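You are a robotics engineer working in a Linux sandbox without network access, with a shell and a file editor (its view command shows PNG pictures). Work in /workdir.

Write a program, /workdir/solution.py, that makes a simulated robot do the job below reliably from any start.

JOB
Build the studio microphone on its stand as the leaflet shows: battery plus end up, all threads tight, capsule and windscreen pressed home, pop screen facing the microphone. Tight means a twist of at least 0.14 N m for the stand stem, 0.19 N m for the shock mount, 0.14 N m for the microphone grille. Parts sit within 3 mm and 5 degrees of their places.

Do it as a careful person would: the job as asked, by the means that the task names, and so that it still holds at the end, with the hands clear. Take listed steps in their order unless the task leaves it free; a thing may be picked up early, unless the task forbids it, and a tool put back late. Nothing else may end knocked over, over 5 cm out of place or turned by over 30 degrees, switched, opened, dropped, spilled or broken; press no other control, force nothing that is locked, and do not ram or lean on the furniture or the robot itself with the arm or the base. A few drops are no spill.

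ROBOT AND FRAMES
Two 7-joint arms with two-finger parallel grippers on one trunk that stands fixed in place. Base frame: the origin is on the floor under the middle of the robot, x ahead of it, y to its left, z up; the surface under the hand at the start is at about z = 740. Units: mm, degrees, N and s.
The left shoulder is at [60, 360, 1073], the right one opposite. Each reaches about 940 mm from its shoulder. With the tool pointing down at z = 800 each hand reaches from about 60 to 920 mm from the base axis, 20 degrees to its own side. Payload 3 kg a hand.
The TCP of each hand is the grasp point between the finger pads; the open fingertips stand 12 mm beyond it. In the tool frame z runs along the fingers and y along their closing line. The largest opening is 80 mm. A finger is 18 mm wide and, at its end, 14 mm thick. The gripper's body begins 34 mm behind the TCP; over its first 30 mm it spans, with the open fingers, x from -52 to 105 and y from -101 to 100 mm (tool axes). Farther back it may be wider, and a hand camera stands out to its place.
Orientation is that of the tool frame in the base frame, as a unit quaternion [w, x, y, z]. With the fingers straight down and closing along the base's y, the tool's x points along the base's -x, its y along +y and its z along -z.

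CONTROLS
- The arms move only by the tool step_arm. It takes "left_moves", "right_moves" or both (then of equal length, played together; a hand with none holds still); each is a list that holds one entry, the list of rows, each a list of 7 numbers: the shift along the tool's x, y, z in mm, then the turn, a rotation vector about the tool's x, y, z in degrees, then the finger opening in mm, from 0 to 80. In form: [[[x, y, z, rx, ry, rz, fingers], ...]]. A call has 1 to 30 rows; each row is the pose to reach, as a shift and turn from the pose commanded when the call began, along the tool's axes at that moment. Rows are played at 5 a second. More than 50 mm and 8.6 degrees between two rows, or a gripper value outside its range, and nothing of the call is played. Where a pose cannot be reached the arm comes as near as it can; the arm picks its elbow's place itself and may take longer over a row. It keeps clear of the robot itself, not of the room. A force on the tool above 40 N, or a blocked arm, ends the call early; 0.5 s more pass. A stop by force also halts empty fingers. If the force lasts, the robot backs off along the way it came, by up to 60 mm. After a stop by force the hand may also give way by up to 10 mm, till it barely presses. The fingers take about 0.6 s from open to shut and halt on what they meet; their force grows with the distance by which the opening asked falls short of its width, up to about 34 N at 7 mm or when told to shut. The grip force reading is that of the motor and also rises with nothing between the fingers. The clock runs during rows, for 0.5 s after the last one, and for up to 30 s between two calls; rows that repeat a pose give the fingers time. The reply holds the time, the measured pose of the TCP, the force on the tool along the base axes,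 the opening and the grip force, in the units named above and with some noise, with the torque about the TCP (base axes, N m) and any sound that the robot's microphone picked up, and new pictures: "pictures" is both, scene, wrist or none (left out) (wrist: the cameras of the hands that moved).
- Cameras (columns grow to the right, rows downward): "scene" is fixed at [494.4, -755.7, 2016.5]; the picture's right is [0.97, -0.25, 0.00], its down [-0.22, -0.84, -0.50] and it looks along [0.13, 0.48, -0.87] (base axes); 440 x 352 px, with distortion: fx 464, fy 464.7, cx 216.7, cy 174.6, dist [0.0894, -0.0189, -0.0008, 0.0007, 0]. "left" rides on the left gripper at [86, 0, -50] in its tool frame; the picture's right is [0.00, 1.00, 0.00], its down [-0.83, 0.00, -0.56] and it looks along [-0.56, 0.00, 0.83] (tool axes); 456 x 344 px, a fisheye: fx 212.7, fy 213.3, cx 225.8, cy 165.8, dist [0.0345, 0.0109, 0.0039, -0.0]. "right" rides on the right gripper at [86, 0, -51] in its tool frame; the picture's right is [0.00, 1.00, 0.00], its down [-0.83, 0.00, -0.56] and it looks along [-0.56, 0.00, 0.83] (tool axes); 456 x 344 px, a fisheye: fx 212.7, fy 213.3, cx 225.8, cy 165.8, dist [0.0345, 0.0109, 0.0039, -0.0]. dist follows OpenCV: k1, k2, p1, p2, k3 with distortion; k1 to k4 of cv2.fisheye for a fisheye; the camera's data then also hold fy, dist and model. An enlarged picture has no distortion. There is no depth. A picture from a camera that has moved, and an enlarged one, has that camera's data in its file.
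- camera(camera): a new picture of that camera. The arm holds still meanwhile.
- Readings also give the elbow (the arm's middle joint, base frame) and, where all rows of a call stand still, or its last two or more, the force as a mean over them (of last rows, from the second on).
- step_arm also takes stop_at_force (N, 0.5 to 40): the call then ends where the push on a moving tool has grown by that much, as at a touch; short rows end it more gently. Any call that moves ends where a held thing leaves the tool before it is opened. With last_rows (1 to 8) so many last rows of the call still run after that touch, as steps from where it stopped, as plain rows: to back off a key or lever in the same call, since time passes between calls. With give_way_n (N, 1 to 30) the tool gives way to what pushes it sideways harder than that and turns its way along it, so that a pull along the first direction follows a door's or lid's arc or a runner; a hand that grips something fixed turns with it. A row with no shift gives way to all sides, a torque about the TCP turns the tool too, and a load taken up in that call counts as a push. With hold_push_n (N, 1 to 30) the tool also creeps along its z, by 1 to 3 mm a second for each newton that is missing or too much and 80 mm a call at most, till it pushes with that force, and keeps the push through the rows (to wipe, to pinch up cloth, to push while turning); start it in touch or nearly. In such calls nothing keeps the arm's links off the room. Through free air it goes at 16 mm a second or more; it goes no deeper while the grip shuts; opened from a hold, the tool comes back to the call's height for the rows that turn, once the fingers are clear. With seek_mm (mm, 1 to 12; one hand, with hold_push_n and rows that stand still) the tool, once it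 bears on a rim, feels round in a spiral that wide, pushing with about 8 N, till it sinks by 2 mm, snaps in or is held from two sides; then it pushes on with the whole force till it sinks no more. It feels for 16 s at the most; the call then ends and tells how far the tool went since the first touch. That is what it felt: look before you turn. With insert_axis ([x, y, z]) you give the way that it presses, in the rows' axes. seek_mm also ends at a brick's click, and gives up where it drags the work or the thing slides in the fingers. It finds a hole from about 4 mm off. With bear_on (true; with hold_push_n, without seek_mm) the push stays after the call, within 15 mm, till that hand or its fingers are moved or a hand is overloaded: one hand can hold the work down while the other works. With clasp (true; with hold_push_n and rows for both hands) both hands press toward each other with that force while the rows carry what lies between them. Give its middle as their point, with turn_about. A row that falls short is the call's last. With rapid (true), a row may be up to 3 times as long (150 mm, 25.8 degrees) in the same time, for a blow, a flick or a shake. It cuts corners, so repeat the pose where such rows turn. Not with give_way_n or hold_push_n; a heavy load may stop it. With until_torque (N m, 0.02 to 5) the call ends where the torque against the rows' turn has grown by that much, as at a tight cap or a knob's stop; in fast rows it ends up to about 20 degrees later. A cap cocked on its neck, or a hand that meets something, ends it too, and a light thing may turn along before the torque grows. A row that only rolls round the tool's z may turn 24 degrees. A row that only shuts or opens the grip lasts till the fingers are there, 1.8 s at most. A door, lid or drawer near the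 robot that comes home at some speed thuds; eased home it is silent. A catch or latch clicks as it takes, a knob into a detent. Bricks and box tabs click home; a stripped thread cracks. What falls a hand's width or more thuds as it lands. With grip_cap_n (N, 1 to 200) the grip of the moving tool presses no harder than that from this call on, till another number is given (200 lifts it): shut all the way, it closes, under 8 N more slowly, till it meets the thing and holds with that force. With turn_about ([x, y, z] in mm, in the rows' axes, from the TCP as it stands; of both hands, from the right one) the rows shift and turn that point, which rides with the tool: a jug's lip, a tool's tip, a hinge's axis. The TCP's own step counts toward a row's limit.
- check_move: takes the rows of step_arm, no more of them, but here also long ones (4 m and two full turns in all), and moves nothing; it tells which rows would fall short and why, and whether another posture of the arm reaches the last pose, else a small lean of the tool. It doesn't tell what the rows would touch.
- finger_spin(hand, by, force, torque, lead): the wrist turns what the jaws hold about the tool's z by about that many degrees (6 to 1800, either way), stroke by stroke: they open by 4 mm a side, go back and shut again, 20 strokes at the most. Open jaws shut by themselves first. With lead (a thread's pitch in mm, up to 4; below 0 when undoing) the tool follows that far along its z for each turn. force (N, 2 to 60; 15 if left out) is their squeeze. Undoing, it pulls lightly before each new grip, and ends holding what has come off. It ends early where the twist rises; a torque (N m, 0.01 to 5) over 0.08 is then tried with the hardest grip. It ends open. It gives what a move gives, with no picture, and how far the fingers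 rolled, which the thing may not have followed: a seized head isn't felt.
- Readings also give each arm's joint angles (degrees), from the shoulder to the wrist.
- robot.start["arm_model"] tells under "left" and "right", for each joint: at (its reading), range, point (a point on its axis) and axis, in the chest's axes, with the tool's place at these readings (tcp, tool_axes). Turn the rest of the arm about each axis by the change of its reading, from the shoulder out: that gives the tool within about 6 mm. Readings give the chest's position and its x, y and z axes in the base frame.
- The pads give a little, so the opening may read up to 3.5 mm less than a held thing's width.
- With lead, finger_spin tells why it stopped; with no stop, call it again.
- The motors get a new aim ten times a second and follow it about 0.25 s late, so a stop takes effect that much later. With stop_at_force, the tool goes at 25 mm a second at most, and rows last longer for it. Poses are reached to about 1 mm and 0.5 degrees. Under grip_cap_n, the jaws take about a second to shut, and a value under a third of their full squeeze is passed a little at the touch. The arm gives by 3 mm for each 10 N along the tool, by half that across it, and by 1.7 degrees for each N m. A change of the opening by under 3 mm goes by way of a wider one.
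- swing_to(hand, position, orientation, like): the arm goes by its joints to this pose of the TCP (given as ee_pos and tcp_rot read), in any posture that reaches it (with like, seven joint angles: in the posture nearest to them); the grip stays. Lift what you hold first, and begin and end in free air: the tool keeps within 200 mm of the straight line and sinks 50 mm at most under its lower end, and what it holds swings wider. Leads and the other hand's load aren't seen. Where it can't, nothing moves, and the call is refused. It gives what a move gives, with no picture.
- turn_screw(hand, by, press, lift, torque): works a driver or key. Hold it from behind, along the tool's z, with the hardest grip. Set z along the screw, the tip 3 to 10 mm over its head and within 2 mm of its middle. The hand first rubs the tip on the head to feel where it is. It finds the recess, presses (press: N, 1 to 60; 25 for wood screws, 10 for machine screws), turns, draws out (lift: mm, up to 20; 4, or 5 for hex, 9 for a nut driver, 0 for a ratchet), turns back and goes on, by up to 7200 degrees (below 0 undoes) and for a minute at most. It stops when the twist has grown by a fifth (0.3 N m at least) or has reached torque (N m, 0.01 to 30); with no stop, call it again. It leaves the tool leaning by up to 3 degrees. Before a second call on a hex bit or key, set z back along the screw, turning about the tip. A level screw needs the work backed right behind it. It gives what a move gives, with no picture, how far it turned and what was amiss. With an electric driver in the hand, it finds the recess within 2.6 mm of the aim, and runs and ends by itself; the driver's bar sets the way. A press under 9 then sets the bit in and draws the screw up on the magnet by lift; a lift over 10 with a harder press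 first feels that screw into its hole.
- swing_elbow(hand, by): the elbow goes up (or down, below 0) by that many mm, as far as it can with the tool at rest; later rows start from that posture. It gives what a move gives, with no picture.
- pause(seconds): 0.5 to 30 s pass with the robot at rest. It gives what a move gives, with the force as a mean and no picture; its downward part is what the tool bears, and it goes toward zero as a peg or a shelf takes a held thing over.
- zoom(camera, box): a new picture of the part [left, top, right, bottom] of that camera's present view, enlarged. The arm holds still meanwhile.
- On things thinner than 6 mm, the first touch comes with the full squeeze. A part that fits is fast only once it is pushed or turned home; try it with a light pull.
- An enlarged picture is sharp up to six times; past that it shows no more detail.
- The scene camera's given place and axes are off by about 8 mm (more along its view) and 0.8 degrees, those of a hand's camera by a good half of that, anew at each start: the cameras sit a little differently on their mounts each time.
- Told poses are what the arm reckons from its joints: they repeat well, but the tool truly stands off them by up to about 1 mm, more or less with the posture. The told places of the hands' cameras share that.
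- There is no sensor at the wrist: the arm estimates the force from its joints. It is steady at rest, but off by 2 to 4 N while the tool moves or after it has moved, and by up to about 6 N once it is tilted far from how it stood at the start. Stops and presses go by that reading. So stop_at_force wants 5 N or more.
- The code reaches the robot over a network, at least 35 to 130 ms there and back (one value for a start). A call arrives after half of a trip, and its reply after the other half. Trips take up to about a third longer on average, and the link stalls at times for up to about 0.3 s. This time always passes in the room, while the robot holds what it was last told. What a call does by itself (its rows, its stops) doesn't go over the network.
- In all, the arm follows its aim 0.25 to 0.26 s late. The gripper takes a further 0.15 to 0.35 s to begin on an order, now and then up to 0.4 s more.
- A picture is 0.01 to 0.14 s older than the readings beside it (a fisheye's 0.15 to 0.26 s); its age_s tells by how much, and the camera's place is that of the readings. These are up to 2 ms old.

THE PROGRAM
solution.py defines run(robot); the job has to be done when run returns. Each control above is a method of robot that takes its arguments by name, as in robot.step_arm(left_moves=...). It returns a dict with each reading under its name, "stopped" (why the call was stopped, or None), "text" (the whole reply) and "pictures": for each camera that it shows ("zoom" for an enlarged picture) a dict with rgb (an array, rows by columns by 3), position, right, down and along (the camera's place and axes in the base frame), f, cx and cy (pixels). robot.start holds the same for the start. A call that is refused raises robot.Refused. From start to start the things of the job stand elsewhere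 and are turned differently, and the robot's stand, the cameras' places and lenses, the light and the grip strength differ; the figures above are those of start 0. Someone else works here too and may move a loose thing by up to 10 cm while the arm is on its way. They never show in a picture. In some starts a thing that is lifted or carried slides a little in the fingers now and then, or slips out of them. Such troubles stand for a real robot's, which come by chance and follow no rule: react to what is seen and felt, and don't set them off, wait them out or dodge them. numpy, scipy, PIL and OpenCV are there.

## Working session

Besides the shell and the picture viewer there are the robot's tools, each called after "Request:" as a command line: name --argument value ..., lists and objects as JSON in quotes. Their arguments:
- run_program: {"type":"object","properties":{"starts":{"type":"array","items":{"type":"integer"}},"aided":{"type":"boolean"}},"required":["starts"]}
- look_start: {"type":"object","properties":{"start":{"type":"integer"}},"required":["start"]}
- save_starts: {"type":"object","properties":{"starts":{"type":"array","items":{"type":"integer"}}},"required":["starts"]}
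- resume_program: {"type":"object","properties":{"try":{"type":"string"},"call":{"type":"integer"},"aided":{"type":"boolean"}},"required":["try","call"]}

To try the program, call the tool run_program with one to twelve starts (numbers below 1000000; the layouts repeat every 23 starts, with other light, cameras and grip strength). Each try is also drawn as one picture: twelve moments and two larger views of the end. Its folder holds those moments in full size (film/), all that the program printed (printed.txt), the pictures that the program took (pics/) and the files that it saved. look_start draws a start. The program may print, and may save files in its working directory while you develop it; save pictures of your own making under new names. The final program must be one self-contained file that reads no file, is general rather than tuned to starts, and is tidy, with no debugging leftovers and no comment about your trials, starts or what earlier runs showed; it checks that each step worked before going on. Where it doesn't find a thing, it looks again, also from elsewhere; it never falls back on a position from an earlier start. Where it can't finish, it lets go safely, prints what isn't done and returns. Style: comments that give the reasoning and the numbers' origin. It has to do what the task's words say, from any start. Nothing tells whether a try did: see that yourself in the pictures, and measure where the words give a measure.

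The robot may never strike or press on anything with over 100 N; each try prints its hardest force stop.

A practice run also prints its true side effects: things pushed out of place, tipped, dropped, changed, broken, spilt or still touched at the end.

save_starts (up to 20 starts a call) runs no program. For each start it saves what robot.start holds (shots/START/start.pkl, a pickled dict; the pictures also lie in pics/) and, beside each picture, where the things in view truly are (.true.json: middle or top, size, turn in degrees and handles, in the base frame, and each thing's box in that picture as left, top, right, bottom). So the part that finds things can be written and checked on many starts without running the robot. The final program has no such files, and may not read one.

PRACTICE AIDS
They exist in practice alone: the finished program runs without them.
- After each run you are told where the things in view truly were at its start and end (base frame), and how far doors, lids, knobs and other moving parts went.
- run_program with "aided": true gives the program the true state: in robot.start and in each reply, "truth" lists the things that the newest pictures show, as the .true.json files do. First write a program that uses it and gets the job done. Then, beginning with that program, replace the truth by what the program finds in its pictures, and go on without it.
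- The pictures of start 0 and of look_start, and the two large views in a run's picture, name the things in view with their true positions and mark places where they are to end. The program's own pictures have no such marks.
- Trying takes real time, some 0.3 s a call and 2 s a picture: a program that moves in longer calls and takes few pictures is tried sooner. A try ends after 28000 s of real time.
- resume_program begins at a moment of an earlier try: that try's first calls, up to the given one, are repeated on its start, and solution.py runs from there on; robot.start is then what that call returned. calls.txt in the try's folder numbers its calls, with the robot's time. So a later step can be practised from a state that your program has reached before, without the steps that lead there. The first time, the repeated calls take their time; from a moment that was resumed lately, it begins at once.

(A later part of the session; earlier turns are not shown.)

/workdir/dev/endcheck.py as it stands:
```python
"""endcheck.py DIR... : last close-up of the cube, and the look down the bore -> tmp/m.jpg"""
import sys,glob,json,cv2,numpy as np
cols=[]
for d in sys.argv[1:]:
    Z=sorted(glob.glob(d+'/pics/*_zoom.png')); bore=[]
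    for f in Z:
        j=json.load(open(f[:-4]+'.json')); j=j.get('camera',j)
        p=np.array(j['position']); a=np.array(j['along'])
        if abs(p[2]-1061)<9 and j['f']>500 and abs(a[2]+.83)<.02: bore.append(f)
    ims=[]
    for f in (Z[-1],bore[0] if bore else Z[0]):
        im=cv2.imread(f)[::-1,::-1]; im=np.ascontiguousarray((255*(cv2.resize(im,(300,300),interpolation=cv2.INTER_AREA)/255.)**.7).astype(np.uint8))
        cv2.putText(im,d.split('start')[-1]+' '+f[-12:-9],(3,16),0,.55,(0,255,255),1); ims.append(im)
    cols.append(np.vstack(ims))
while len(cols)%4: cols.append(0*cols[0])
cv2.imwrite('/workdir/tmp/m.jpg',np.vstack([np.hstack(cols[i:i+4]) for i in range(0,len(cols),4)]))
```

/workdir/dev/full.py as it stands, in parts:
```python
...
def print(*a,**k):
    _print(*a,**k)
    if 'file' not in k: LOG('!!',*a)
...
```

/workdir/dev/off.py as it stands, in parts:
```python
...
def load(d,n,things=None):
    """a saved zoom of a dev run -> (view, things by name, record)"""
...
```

View /workdir/tmp/m.jpg

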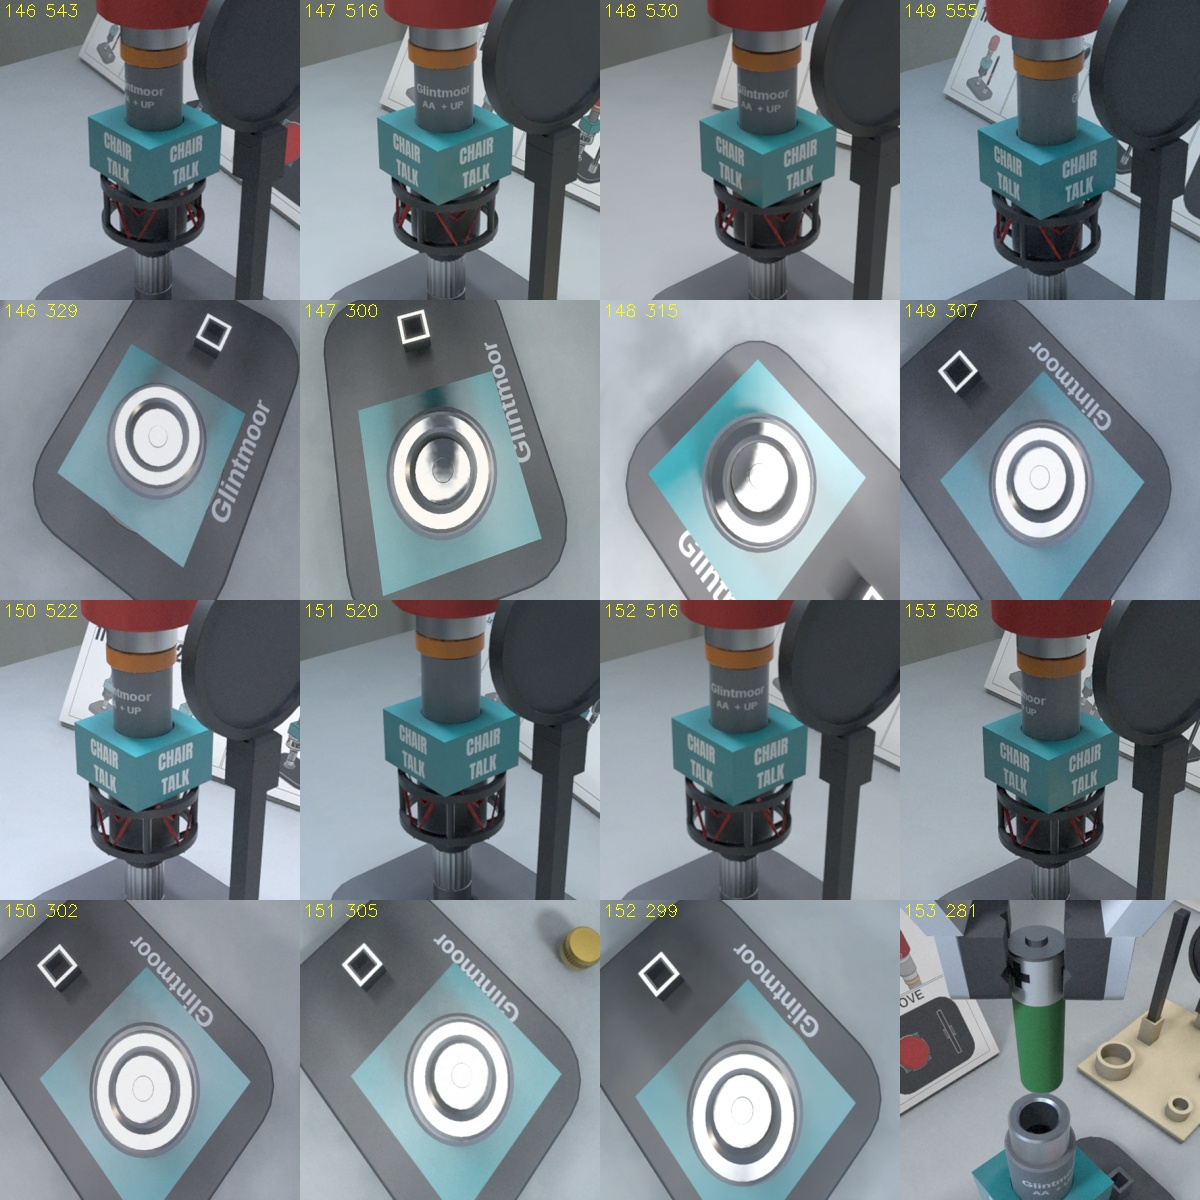

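Request:
run_program --starts '[154,155,156,157,158,159,160]'

```text
start 154: the program ran to its end; ended at 1037 s after 502 calls; force stops 0; side effects: none; picture: runs/047_start154/film.png
truly, at the start (base frame, mm): microphone body middle [624.0, -296.0, 797.0], turned -34.0 degrees; name cube middle [755.0, 232.0, 755.0], turned -151.0 degrees; green battery middle [771.0, -215.0, 774.0], turned 157.0 degrees; orange channel ring middle [576.0, 412.0, 744.0], turned -103.0 degrees; square post middle [793.0, -285.0, 819.0], turned -98.0 degrees; pop screen middle [756.0, -338.0, 824.0], turned -98.0 degrees; stand stem middle [840.0, 113.0, 765.0], turned 70.0 degrees; shock mount middle [601.0, 197.0, 765.0], turned -141.0 degrees; microphone capsule middle [633.0, -191.0, 756.0], turned -151.0 degrees; microphone grille middle [651.0, 431.0, 765.0], turned -25.0 degrees; red windscreen middle [664.0, 304.0, 767.0], turned 146.0 degrees; microphone parts stand middle [756.0, -274.0, 764.0], turned -98.0 degrees; clear tube middle [780.0, -475.0, 815.0], turned -90.0 degrees; microphone stand base middle [740.0, 25.0, 760.0], turned -90.0 degrees; brass collar middle [680.0, -515.0, 749.0], turned -90.0 degrees; striped drum middle [785.0, -565.0, 799.0], turned -90.0 degrees
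truly, at the end (base frame, mm): microphone body middle [740.0, 50.0, 875.0], turned 1.0 degrees; name cube middle [740.0, 50.0, 865.0], turned -90.0 degrees; green battery middle [740.0, 50.0, 898.0], turned -129.0 degrees; orange channel ring middle [740.0, 49.0, 920.0], turned -153.0 degrees; square post middle [739.0, -25.0, 826.0], turned 0.0 degrees; pop screen middle [740.0, -26.0, 931.0], turned -90.0 degrees; stand stem middle [740.0, 50.0, 786.0], turned 44.0 degrees; shock mount middle [740.0, 50.0, 825.0], turned -147.0 degrees; microphone capsule middle [740.0, 50.0, 941.0], turned -146.0 degrees; microphone grille middle [740.0, 50.0, 950.0], turned -136.0 degrees; red windscreen middle [740.0, 50.0, 965.0], turned 110.0 degrees; brass collar middle [680.0, -515.0, 749.0], turned -90.0 degrees; top bush middle [680.0, -615.0, 748.0], turned -90.0 degrees
in place: stem
in place: shock mount
in place: body
in place: name cube
in place: battery
in place: ring
in place: capsule
in place: grille
in place: windscreen
in place: post
in place: pop screen

start 155: the program ran to its end; ended at 947 s after 476 calls; force stops 0; side effects: none; picture: runs/047_start155/film.png
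truly, at the start (base frame, mm): microphone body middle [796.0, -354.0, 797.0], turned -132.0 degrees; name cube middle [687.0, 368.0, 755.0], turned 139.0 degrees; green battery middle [814.0, -189.0, 774.0], turned -147.0 degrees; orange channel ring middle [615.0, 32.0, 744.0], turned 151.0 degrees; square post middle [842.0, -208.0, 819.0], turned -74.0 degrees; pop screen middle [829.0, -272.0, 824.0], turned -74.0 degrees; stand stem middle [655.0, 161.0, 765.0], turned -46.0 degrees; shock mount middle [770.0, 189.0, 765.0], turned -9.0 degrees; microphone capsule middle [574.0, -120.0, 756.0], turned 80.0 degrees; microphone grille middle [668.0, 271.0, 765.0], turned 95.0 degrees; red windscreen middle [887.0, -31.0, 767.0], turned 12.0 degrees; clear tube middle [780.0, -475.0, 815.0], turned -90.0 degrees; brass collar middle [680.0, -515.0, 749.0], turned -90.0 degrees; striped drum middle [785.0, -565.0, 799.0], turned -90.0 degrees; microphone parts stand middle [804.0, -213.0, 764.0], turned -74.0 degrees; microphone stand base middle [740.0, 25.0, 760.0], turned -90.0 degrees
truly, at the end (base frame, mm): microphone body middle [739.0, 50.0, 875.0], turned -36.0 degrees; name cube middle [740.0, 50.0, 865.0], turned 90.0 degrees; green battery middle [739.0, 50.0, 898.0], turned -91.0 degrees; orange channel ring middle [739.0, 50.0, 920.0], turned 134.0 degrees; square post middle [740.0, -25.0, 826.0], turned 0.0 degrees; pop screen middle [741.0, -25.0, 931.0], turned -90.0 degrees; stand stem middle [740.0, 50.0, 786.0], turned -46.0 degrees; shock mount middle [740.0, 50.0, 825.0], turned -25.0 degrees; microphone capsule middle [739.0, 50.0, 941.0], turned 76.0 degrees; microphone grille middle [739.0, 50.0, 950.0], turned 61.0 degrees; red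 windscreen middle [739.0, 50.0, 966.0], turned 17.0 degrees; brass collar middle [680.0, -515.0, 749.0], turned -90.0 degrees; top bush middle [680.0, -615.0, 748.0], turned -90.0 degrees
in place: stem
in place: shock mount
in place: body
in place: name cube
in place: battery
in place: ring
in place: capsule
in place: grille
in place: windscreen
in place: post
in place: pop screen

start 156: the program ran to its end; ended at 1933 s after 744 calls; force stops 0; side effects: none; picture: runs/047_start156/film.png
truly, at the start (base frame, mm): microphone body middle [839.0, -80.0, 797.0], turned -179.0 degrees; name cube middle [707.0, 120.0, 755.0], turned -173.0 degrees; green battery middle [632.0, -129.0, 765.0], turned -172.0 degrees; orange channel ring middle [682.0, 214.0, 744.0], turned -1.0 degrees; square post middle [714.0, -296.0, 819.0], turned -102.0 degrees; pop screen middle [673.0, -347.0, 824.0], turned -102.0 degrees; stand stem middle [585.0, 366.0, 765.0], turned 73.0 degrees; shock mount middle [693.0, 385.0, 765.0], turned -69.0 degrees; microphone capsule middle [838.0, -279.0, 756.0], turned 19.0 degrees; microphone grille middle [614.0, 111.0, 765.0], turned -27.0 degrees; red windscreen middle [827.0, 297.0, 767.0], turned -144.0 degrees; microphone parts stand middle [678.0, -283.0, 764.0], turned -102.0 degrees; clear tube middle [780.0, -525.0, 815.0], turned -90.0 degrees; brass collar middle [680.0, -565.0, 749.0], turned -90.0 degrees; striped drum middle [785.0, -615.0, 799.0], turned -90.0 degrees; microphone stand base middle [740.0, -25.0, 760.0], turned -90.0 degrees
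truly, at the end (base frame, mm): microphone body middle [739.0, 1.0, 875.0], turned -162.0 degrees; name cube middle [739.0, 1.0, 865.0], turned -90.0 degrees; green battery middle [738.0, 1.0, 898.0], turned -180.0 degrees; orange channel ring middle [738.0, 1.0, 920.0], turned -47.0 degrees; square post middle [740.0, -72.0, 826.0], turned 0.0 degrees; pop screen middle [740.0, -68.0, 931.0], turned -90.0 degrees; stand stem middle [739.0, 1.0, 786.0], turned 34.0 degrees; shock mount middle [739.0, 1.0, 825.0], turned -175.0 degrees; microphone capsule middle [739.0, 1.0, 941.0], turned 67.0 degrees; microphone grille middle [739.0, 1.0, 950.0], turned -43.0 degrees; red windscreen middle [739.0, 1.0, 965.0], turned -179.0 degrees; brass collar middle [680.0, -565.0, 749.0], turned -90.0 degrees
in place: stem
in place: shock mount
in place: body
in place: name cube
in place: battery
in place: ring
in place: capsule
setback: the windscreen is not where it was
in place: grille
in place: windscreen
in place: post
setback: the pop screen is not to be seen
setback: the pop screen is not to be seen
setback: the pop screen is not to be seen
setback: the pop screen is not to be seen
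setback: the pop screen is not to be seen
setback: the pop screen is not to be seen
not done: pop screen

start 157: the program ran to its end; ended at 1066 s after 523 calls; force stops 0; side effects: none; picture: runs/047_start157/film.png
truly, at the start (base frame, mm): microphone body middle [597.0, -42.0, 797.0], turned -46.0 degrees; name cube middle [885.0, 393.0, 755.0], turned -167.0 degrees; green battery middle [591.0, 120.0, 765.0], turned 123.0 degrees; orange channel ring middle [869.0, 186.0, 744.0], turned -175.0 degrees; square post middle [781.0, -194.0, 819.0], turned -66.0 degrees; pop screen middle [777.0, -259.0, 824.0], turned -66.0 degrees; stand stem middle [617.0, -98.0, 765.0], turned 157.0 degrees; shock mount middle [740.0, 162.0, 765.0], turned 105.0 degrees; microphone capsule middle [619.0, -284.0, 756.0], turned -73.0 degrees; microphone grille middle [654.0, 196.0, 765.0], turned 168.0 degrees; red windscreen middle [579.0, 269.0, 767.0], turned 101.0 degrees; microphone parts stand middle [744.0, -203.0, 764.0], turned -66.0 degrees; microphone stand base middle [740.0, 25.0, 760.0], turned -90.0 degrees; brass collar middle [680.0, -515.0, 749.0], turned -90.0 degrees; clear tube middle [780.0, -475.0, 815.0], turned -90.0 degrees
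truly, at the end (base frame, mm): microphone body middle [740.0, 50.0, 875.0], turned -55.0 degrees; name cube middle [740.0, 50.0, 865.0], turned -179.0 degrees; green battery middle [739.0, 50.0, 898.0], turned 104.0 degrees; orange channel ring middle [739.0, 50.0, 920.0], turned 2.0 degrees; square post middle [740.0, -25.0, 826.0], turned 0.0 degrees; pop screen middle [740.0, -25.0, 931.0], turned -90.0 degrees; stand stem middle [740.0, 50.0, 786.0], turned 157.0 degrees; shock mount middle [740.0, 50.0, 825.0], turned 80.0 degrees; microphone capsule middle [740.0, 50.0, 941.0], turned -58.0 degrees; microphone grille middle [740.0, 50.0, 950.0], turned 140.0 degrees; red windscreen middle [739.0, 50.0, 965.0], turned 70.0 degrees; brass collar middle [680.0, -515.0, 749.0], turned -90.0 degrees; top bush middle [680.0, -615.0, 748.0], turned -90.0 degrees
in place: stem
in place: shock mount
in place: body
in place: name cube
in place: battery
in place: ring
setback: the capsule is not where it was
in place: capsule
in place: grille
in place: windscreen
in place: post
in place: pop screen

start 158: the program ran to its end; ended at 1182 s after 616 calls; force stops 0; side effects: none; picture: runs/047_start158/film.png
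truly, at the start (base frame, mm): microphone body middle [750.0, 221.0, 797.0], turned -110.0 degrees; name cube middle [833.0, 426.0, 755.0], turned 116.0 degrees; green battery middle [620.0, 84.0, 765.0], turned -107.0 degrees; orange channel ring middle [644.0, 470.0, 744.0], turned -175.0 degrees; square post middle [784.0, -222.0, 819.0], turned -99.0 degrees; pop screen middle [746.0, -275.0, 824.0], turned -99.0 degrees; stand stem middle [822.0, 318.0, 765.0], turned -128.0 degrees; shock mount middle [625.0, -31.0, 765.0], turned 88.0 degrees; microphone capsule middle [734.0, -57.0, 756.0], turned -121.0 degrees; microphone grille middle [683.0, 368.0, 765.0], turned 106.0 degrees; red windscreen middle [575.0, 273.0, 767.0], turned 129.0 degrees; microphone parts stand middle [748.0, -210.0, 764.0], turned -99.0 degrees; clear tube middle [780.0, -425.0, 815.0], turned -90.0 degrees; microphone stand base middle [740.0, 75.0, 760.0], turned -90.0 degrees
truly, at the end (base frame, mm): microphone body middle [739.0, 100.0, 875.0], turned -139.0 degrees; name cube middle [739.0, 100.0, 865.0], turned 90.0 degrees; green battery middle [740.0, 100.0, 898.0], turned -119.0 degrees; orange channel ring middle [740.0, 100.0, 920.0], turned 73.0 degrees; square post middle [740.0, 25.0, 826.0], turned -180.0 degrees; pop screen middle [740.0, 25.0, 931.0], turned -90.0 degrees; stand stem middle [739.0, 100.0, 786.0], turned -174.0 degrees; shock mount middle [739.0, 100.0, 825.0], turned 83.0 degrees; microphone capsule middle [739.0, 100.0, 941.0], turned -125.0 degrees; microphone grille middle [739.0, 100.0, 950.0], turned 62.0 degrees; red windscreen middle [739.0, 100.0, 965.0], turned 99.0 degrees; top bush middle [680.0, -565.0, 748.0], turned -90.0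 degrees; brass collar middle [680.0, -465.0, 749.0], turned -90.0 degrees
in place: stem
in place: shock mount
in place: body
in place: name cube
in place: battery
in place: ring
in place: capsule
in place: grille
in place: windscreen
setback: the post slipped out of the fingers
in place: post
in place: pop screen

start 159: the program ran to its end; ended at 947 s after 472 calls; force stops 0; side effects: none; picture: runs/047_start159/film.png
truly, at the start (base frame, mm): microphone body middle [598.0, -275.0, 797.0], turned 3.0 degrees; name cube middle [828.0, 253.0, 755.0], turned 144.0 degrees; green battery middle [859.0, -219.0, 765.0], turned 98.0 degrees; orange channel ring middle [730.0, 218.0, 744.0], turned 139.0 degrees; square post middle [752.0, -224.0, 819.0], turned -78.0 degrees; pop screen middle [734.0, -286.0, 824.0], turned -78.0 degrees; stand stem middle [751.0, 454.0, 765.0], turned -108.0 degrees; shock mount middle [605.0, 241.0, 765.0], turned 3.0 degrees; microphone capsule middle [624.0, 55.0, 756.0], turned -83.0 degrees; microphone grille middle [635.0, 421.0, 765.0], turned 40.0 degrees; red windscreen middle [765.0, 374.0, 767.0], turned -27.0 degrees; microphone parts stand middle [714.0, -225.0, 764.0], turned -78.0 degrees; clear tube middle [780.0, -425.0, 815.0], turned -90.0 degrees; microphone stand base middle [740.0, 75.0, 760.0], turned -90.0 degrees; brass collar middle [680.0, -465.0, 749.0], turned -90.0 degrees; striped drum middle [785.0, -515.0, 799.0], turned -90.0 degrees
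truly, at the end (base frame, mm): microphone body middle [740.0, 100.0, 875.0], turned 88.0 degrees; name cube middle [740.0, 100.0, 865.0], turned 178.0 degrees; green battery middle [740.0, 101.0, 898.0], turned 164.0 degrees; orange channel ring middle [740.0, 101.0, 920.0], turned 155.0 degrees; square post middle [740.0, 25.0, 826.0], turned 0.0 degrees; pop screen middle [740.0, 25.0, 931.0], turned -90.0 degrees; stand stem middle [740.0, 100.0, 786.0], turned 142.0 degrees; shock mount middle [740.0, 100.0, 825.0], turned -23.0 degrees; microphone capsule middle [740.0, 100.0, 941.0], turned -107.0 degrees; microphone grille middle [740.0, 100.0, 950.0], turned -5.0 degrees; red windscreen middle [740.0, 100.0, 965.0], turned -65.0 degrees; top bush middle [680.0, -565.0, 748.0], turned -90.0 degrees; brass collar middle [680.0, -465.0, 749.0], turned -90.0 degrees
in place: stem
in place: shock mount
in place: body
in place: name cube
in place: battery
in place: ring
in place: capsule
in place: grille
in place: windscreen
in place: post
in place: pop screen

start 160: the program ran to its end; ended at 994 s after 463 calls; force stops 0; side effects: none; picture: runs/047_start160/film.png
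truly, at the start (base frame, mm): microphone body middle [903.0, -174.0, 797.0], turned 156.0 degrees; name cube middle [677.0, 264.0, 755.0], turned -6.0 degrees; green battery middle [652.0, -259.0, 774.0], turned -39.0 degrees; orange channel ring middle [666.0, 348.0, 744.0], turned -172.0 degrees; square post middle [679.0, -274.0, 819.0], turned -94.0 degrees; pop screen middle [645.0, -330.0, 824.0], turned -94.0 degrees; stand stem middle [585.0, 199.0, 765.0], turned 128.0 degrees; shock mount middle [754.0, 155.0, 765.0], turned -82.0 degrees; microphone capsule middle [845.0, -234.0, 756.0], turned 50.0 degrees; microphone grille middle [582.0, 72.0, 765.0], turned 44.0 degrees; red windscreen middle [797.0, 289.0, 767.0], turned 85.0 degrees; microphone parts stand middle [642.0, -265.0, 764.0], turned -94.0 degrees; microphone stand base middle [740.0, -25.0, 760.0], turned -90.0 degrees; clear tube middle [780.0, -525.0, 815.0], turned -90.0 degrees; brass collar middle [680.0, -565.0, 749.0], turned -90.0 degrees
truly, at the end (base frame, mm): microphone body middle [741.0, -1.0, 875.0], turned -176.0 degrees; name cube middle [741.0, -1.0, 865.0], turned -1.0 degrees; green battery middle [741.0, -1.0, 898.0], turned -41.0 degrees; orange channel ring middle [740.0, -1.0, 920.0], turned 81.0 degrees; square post middle [740.0, -75.0, 826.0], turned 0.0 degrees; pop screen middle [741.0, -75.0, 931.0], turned -90.0 degrees; stand stem middle [741.0, 0.0, 786.0], turned 122.0 degrees; shock mount middle [741.0, 0.0, 825.0], turned -107.0 degrees; microphone capsule middle [741.0, -1.0, 941.0], turned 78.0 degrees; microphone grille middle [741.0, -1.0, 950.0], turned 42.0 degrees; red windscreen middle [741.0, -1.0, 965.0], turned 50.0 degrees; brass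 collar middle [680.0, -565.0, 749.0], turned -90.0 degrees; top bush middle [680.0, -665.0, 748.0], turned -90.0 degrees
in place: stem
in place: shock mount
in place: body
in place: name cube
in place: battery
in place: ring
in place: capsule
in place: grille
in place: windscreen
in place: post
in place: pop screen
```

```bash
cd /workdir; python3 - <<'E'
import glob,cv2,numpy as np,json
Z=sorted(glob.glob('/workdir/runs/047_start156/pics/*_zoom.png'))
info=[]
for i,f in enumerate(Z):
    j=json.load(open(f[:-4]+'.json')); info.append((i,f[-12:-9],np.round(j['position']).astype(int).tolist(),round(j['f'])))
print(len(Z))
for x in info[112:165]: print(*x)
E
```

```text
229
112 423 [664, 42, 1058] 519
113 453 [664, 40, 1067] 554
114 468 [662, 41, 1067] 557
115 478 [741, 307, 879] 603
116 483 [741, 306, 858] 294
117 486 [672, 56, 1083] 431
118 487 [494, -288, 1105] 1186
119 489 [671, 55, 1067] 393
120 490 [494, -288, 1105] 1195
121 495 [672, 54, 1072] 447
122 496 [494, -288, 1105] 1223
123 501 [603, -269, 936] 400
124 507 [618, -274, 919] 280
125 509 [742, -169, 973] 283
126 512 [741, -169, 941] 753
127 513 [497, 217, 1041] 1195
128 515 [741, -171, 922] 734
129 516 [497, 217, 1041] 1204
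130 521 [742, -185, 938] 338
131 522 [497, 217, 1041] 971
132 526 [586, -326, 971] 563
133 531 [588, -327, 951] 288
134 535 [654, -70, 1065] 548
135 536 [495, 219, 1039] 1182
136 538 [654, -72, 1050] 529
137 539 [495, 219, 1039] 1191
138 544 [653, -71, 1073] 447
139 545 [495, 219, 1039] 1063
140 553 [445, 600, 1151] 385
141 555 [444, 418, 1150] 384
142 557 [444, 240, 1151] 384
143 559 [444, 60, 1151] 384
144 562 [444, -598, 1150] 383
145 564 [443, -418, 1150] 385
146 566 [445, -238, 1150] 384
147 568 [443, -58, 1150] 385
148 573 [588, 78, 1086] 818
149 575 [543, -131, 1081] 808
150 577 [778, -216, 1085] 815
151 581 [649, 69, 1084] 787
152 583 [659, -92, 1085] 761
153 585 [773, -206, 1084] 786
154 588 [630, 67, 1085] 858
155 590 [577, -140, 1083] 852
156 592 [808, -233, 1053] 799
157 596 [589, 77, 1086] 818
158 598 [544, -131, 1083] 811
159 600 [777, -217, 1084] 814
160 603 [695, -72, 1084] 873
161 605 [720, -178, 1085] 852
162 607 [752, -281, 1037] 777
163 611 [493, 218, 1041] 1063
164 612 [493, -361, 1041] 1065
```

View /workdir/runs/047_start156/film.png

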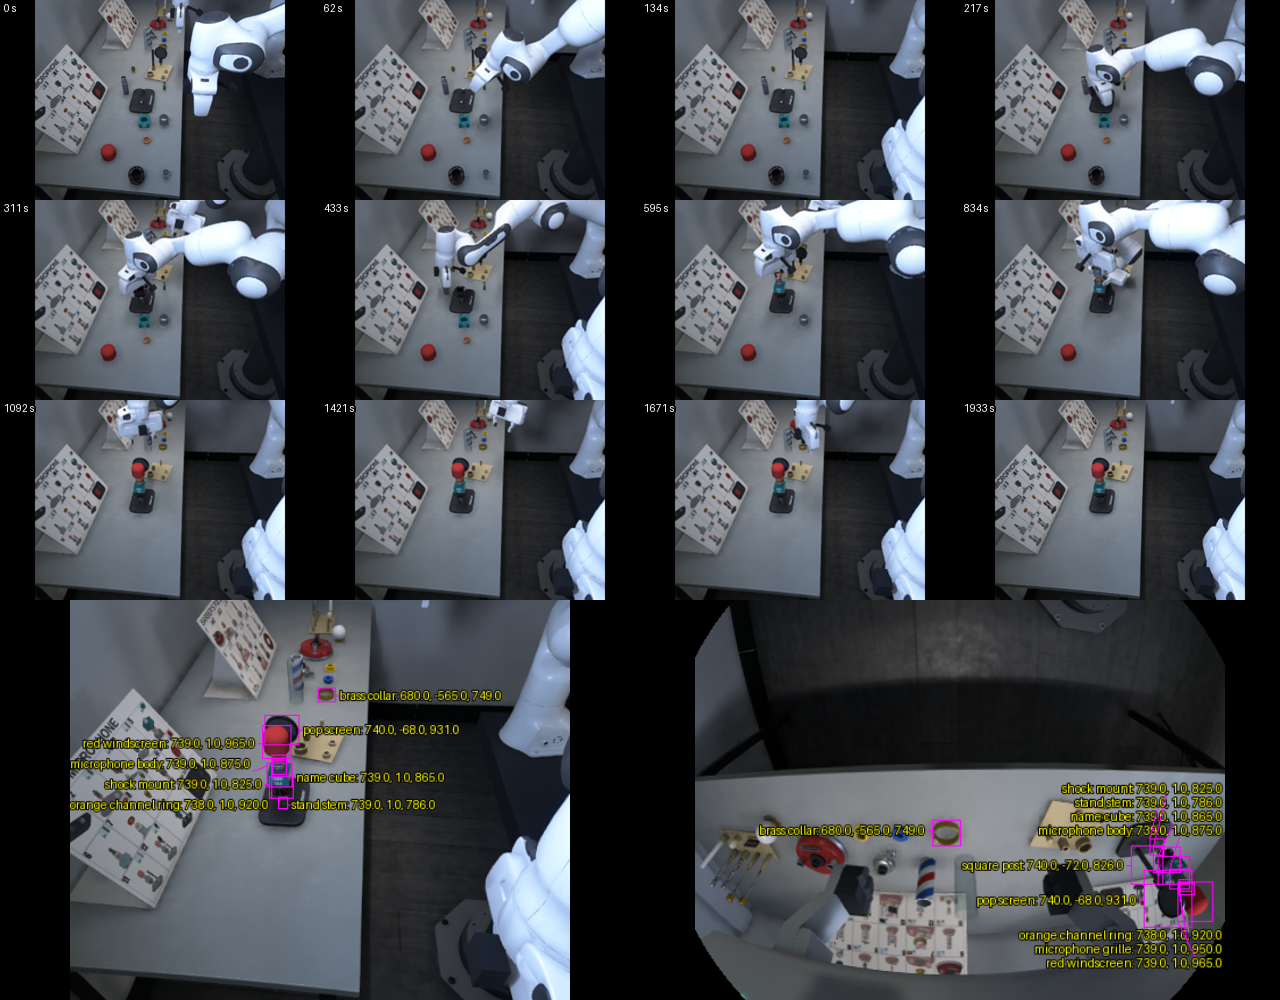

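```bash
cd /workdir && python3 - <<'E'
import glob,cv2,numpy as np,json
P='/workdir/runs/047_start156/pics/%03d_zoom.png'
ims=[]
for n in (515,516,521,522,535,536,538,539,544,545,611,612):
    im=np.ascontiguousarray((255*(cv2.resize(cv2.imread(P%n)[::-1,::-1],(350,350),interpolation=cv2.INTER_AREA)/255.)**.6).astype(np.uint8)); cv2.putText(im,str(n),(3,16),0,.5,(0,255,255),1); ims.append(im)
cv2.imwrite('/workdir/tmp/m2.jpg',np.vstack([np.hstack(ims[i:i+4]) for i in range(0,12,4)]))
E
python3 dev/endcheck.py runs/047_start{154,155,157,158,159,160}; sed -n 466,505p runs/047_start156/calls.txt | tr '\n' ';'; grep -h "on mate.*true" runs/03[6-9]*/log.txt runs/04[01]*/log.txt | grep "seat 122.0\|seat 16.0" | sed 's/.*level//' | cut -c1-200 | awk '{print}' | grep -o "(seat [0-9.]*\|true \[[^]]*\] z[0-9.]* yaw [-0-9.]* tilt [0-9]*" | paste - - - | cut -f1,2 | awk '{print $2,$4,$5,$NF}' | sort | uniq -c | sort -rn | head -40
```

```text
466 935.9 s zoom;467 935.9 s zoom;468 938.4 s step_arm;469 938.4 s zoom;470 938.5 s zoom;471 940.1 s step_arm;472 944.1 s step_arm;473 945.6 s step_arm;474 947.2 s step_arm;475 947.2 s zoom;476 947.2 s zoom;477 953.4 s step_arm;478 954.9 s step_arm;479 960.1 s step_arm;480 960.1 s zoom;481 961.2 s step_arm;482 963.5 s step_arm;483 964.5 s step_arm;484 965.8 s step_arm;485 965.9 s zoom;486 969.9 s step_arm;487 974.1 s step_arm;488 974.2 s zoom;489 974.2 s zoom;490 976.5 s step_arm;491 976.6 s zoom;492 976.6 s zoom;493 978.3 s step_arm;494 981.5 s step_arm;495 983.0 s step_arm;496 984.6 s step_arm;497 984.6 s zoom;498 984.6 s zoom;499 988.1 s step_arm;500 989.4 s step_arm;501 994.6 s step_arm;502 995.8 s step_arm;503 997.3 s step_arm;504 1001.3 s step_arm;505 1003.0 s step_arm;      6 [740.0, 760.0] z740.0 122.0
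      4 [740.0, 931.0] z878.0 16.0
      3 [790.0, 760.0] z740.0 16.0
      3 [790.0, 760.0] z740.0 122.0
      3 [739.0, 931.0] z878.0 16.0
      3 [739.0, 826.0] z756.0 0
      2 [789.0, 760.0] z740.0 122.0
      2 [740.0, 760.0] z740.0 16.0
      2 16.0 [740.0, 25.0, 0
      2 16.0 [740.0, -25.0] 0
      2 16.0 [740.0, -25.0, 0
      2 122.0 [740.0, -25.0] 0
      1 [789.0, 760.0] z740.0 16.0
      1 [741.0, 931.0] z878.0 tilt
      1 [741.0, 826.0] z756.0 0
      1 [740.0, 826.0] z756.0 0
      1 [739.0, 826.0] z756.0 tilt
      1 [739.0, 760.0] z740.0 16.0
      1 [738.0, 931.0] z878.0 16.0
      1 [738.0, 826.0] z756.0 tilt
      1 [738.0, 760.0] z740.0 122.0
      1 16.0 [790.0, 25.0] 0
      1 16.0 [790.0, -25.0, 0
      1 16.0 [789.0, -25.0, 0
      1 16.0 [740.0, 25.0] 0
      1 16.0 [740.0, 24.0, 0
      1 16.0 [740.0, -175.0, 0
      1 16.0 [739.0, -75.0, 180
      1 122.0 [790.0, 25.0] 0
      1 122.0 [790.0, -24.0, 0
      1 122.0 [741.0, 25.0, 0
      1 122.0 [741.0, -73.0, 0
      1 122.0 [741.0, -25.0, 0
      1 122.0 [740.0, 25.0] 0
      1 122.0 [740.0, 25.0, 0
      1 122.0 [740.0, 24.0, 0
      1 122.0 [740.0, -74.0, 0
      1 122.0 [740.0, -25.0, 0
```

View /workdir/tmp/m2.jpg

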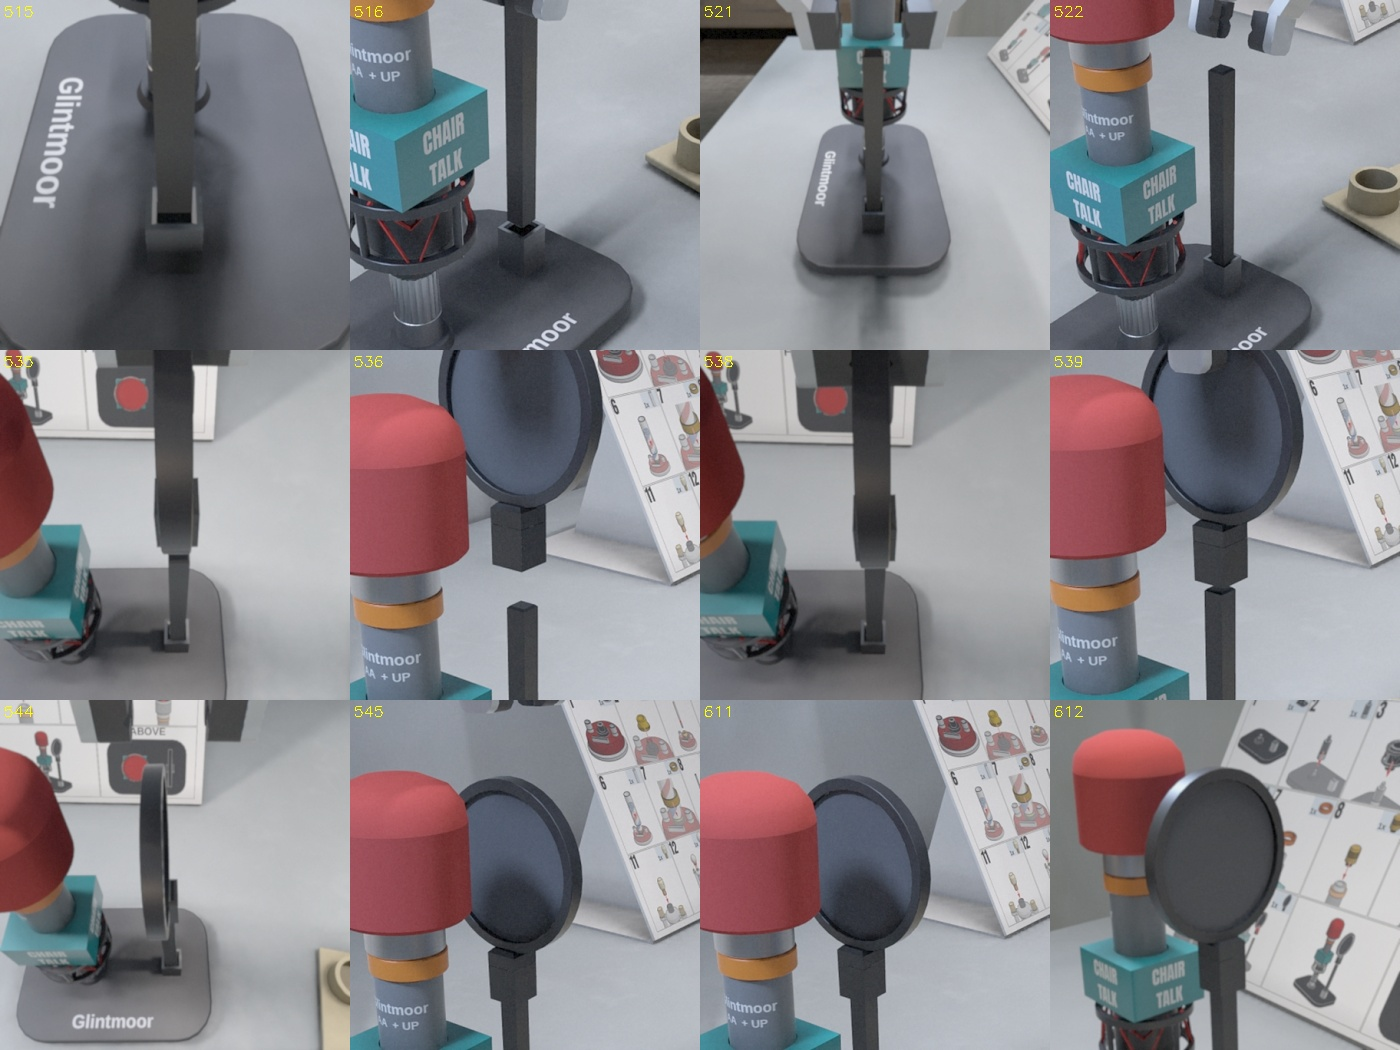

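View /workdir/tmp/m.jpg

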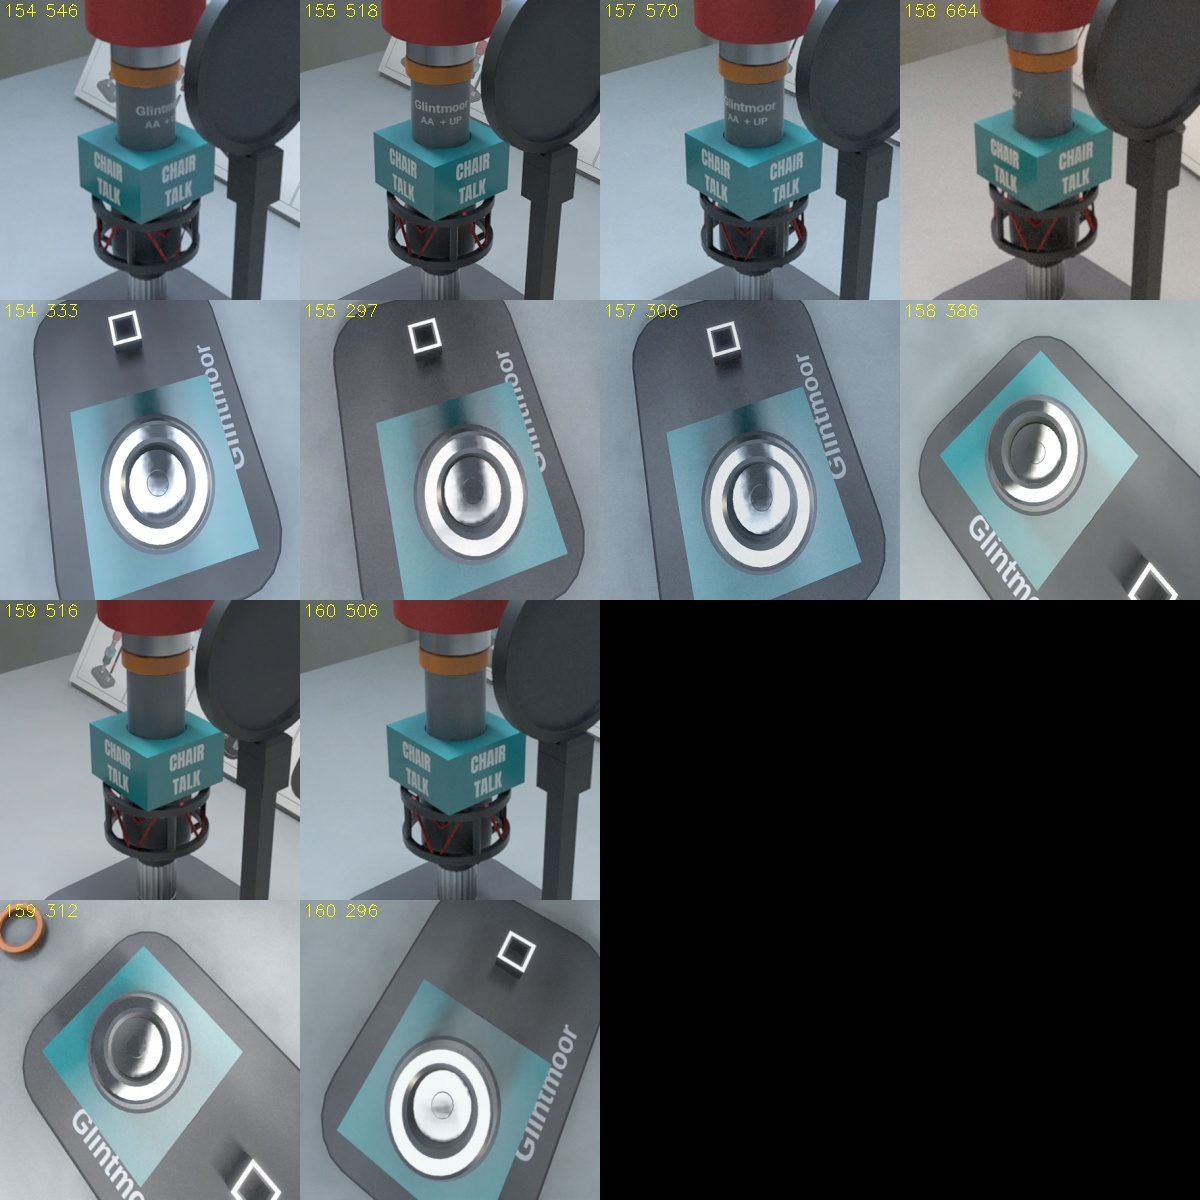

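```bash
cd /workdir && for d in runs/045_start138 runs/046_start153 runs/047_start160; do cmp solution.py $d/solution.py && echo "same as $d"; done; grep -nE "open\(|pickle|truth|imwrite|/workdir|TODO|start [0-9]|trial|earlier run" solution.py; grep -n "^import\|^from\|print(" solution.py; grep -h "setback" runs/04[567]_*/printed.txt | sort | uniq -c
```

```text
same as runs/045_start138
same as runs/046_start153
same as runs/047_start160
7:import contextlib
8:import functools
9:import itertools
10:from collections import namedtuple
12:import cv2
13:import numpy as np
14:from scipy.spatial import cKDTree
15:from scipy.spatial.distance import cdist
16:from scipy.spatial.transform import Rotation
1906:                print("setback:", setback)
1929:            print("in place:", part.name)
1942:        print("not done:", ", ".join(part.name for part in job.parts if part not in job.stack))
      1 setback: the capsule is not where it was
      1 setback: the grille is not where it was
      1 setback: the name cube is not where it was
      6 setback: the pop screen is not to be seen
      1 setback: the post slipped out of the fingers
      1 setback: the ring is not where it was
      1 setback: the shock mount slipped out of the fingers
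      2 setback: the windscreen is not where it was
```

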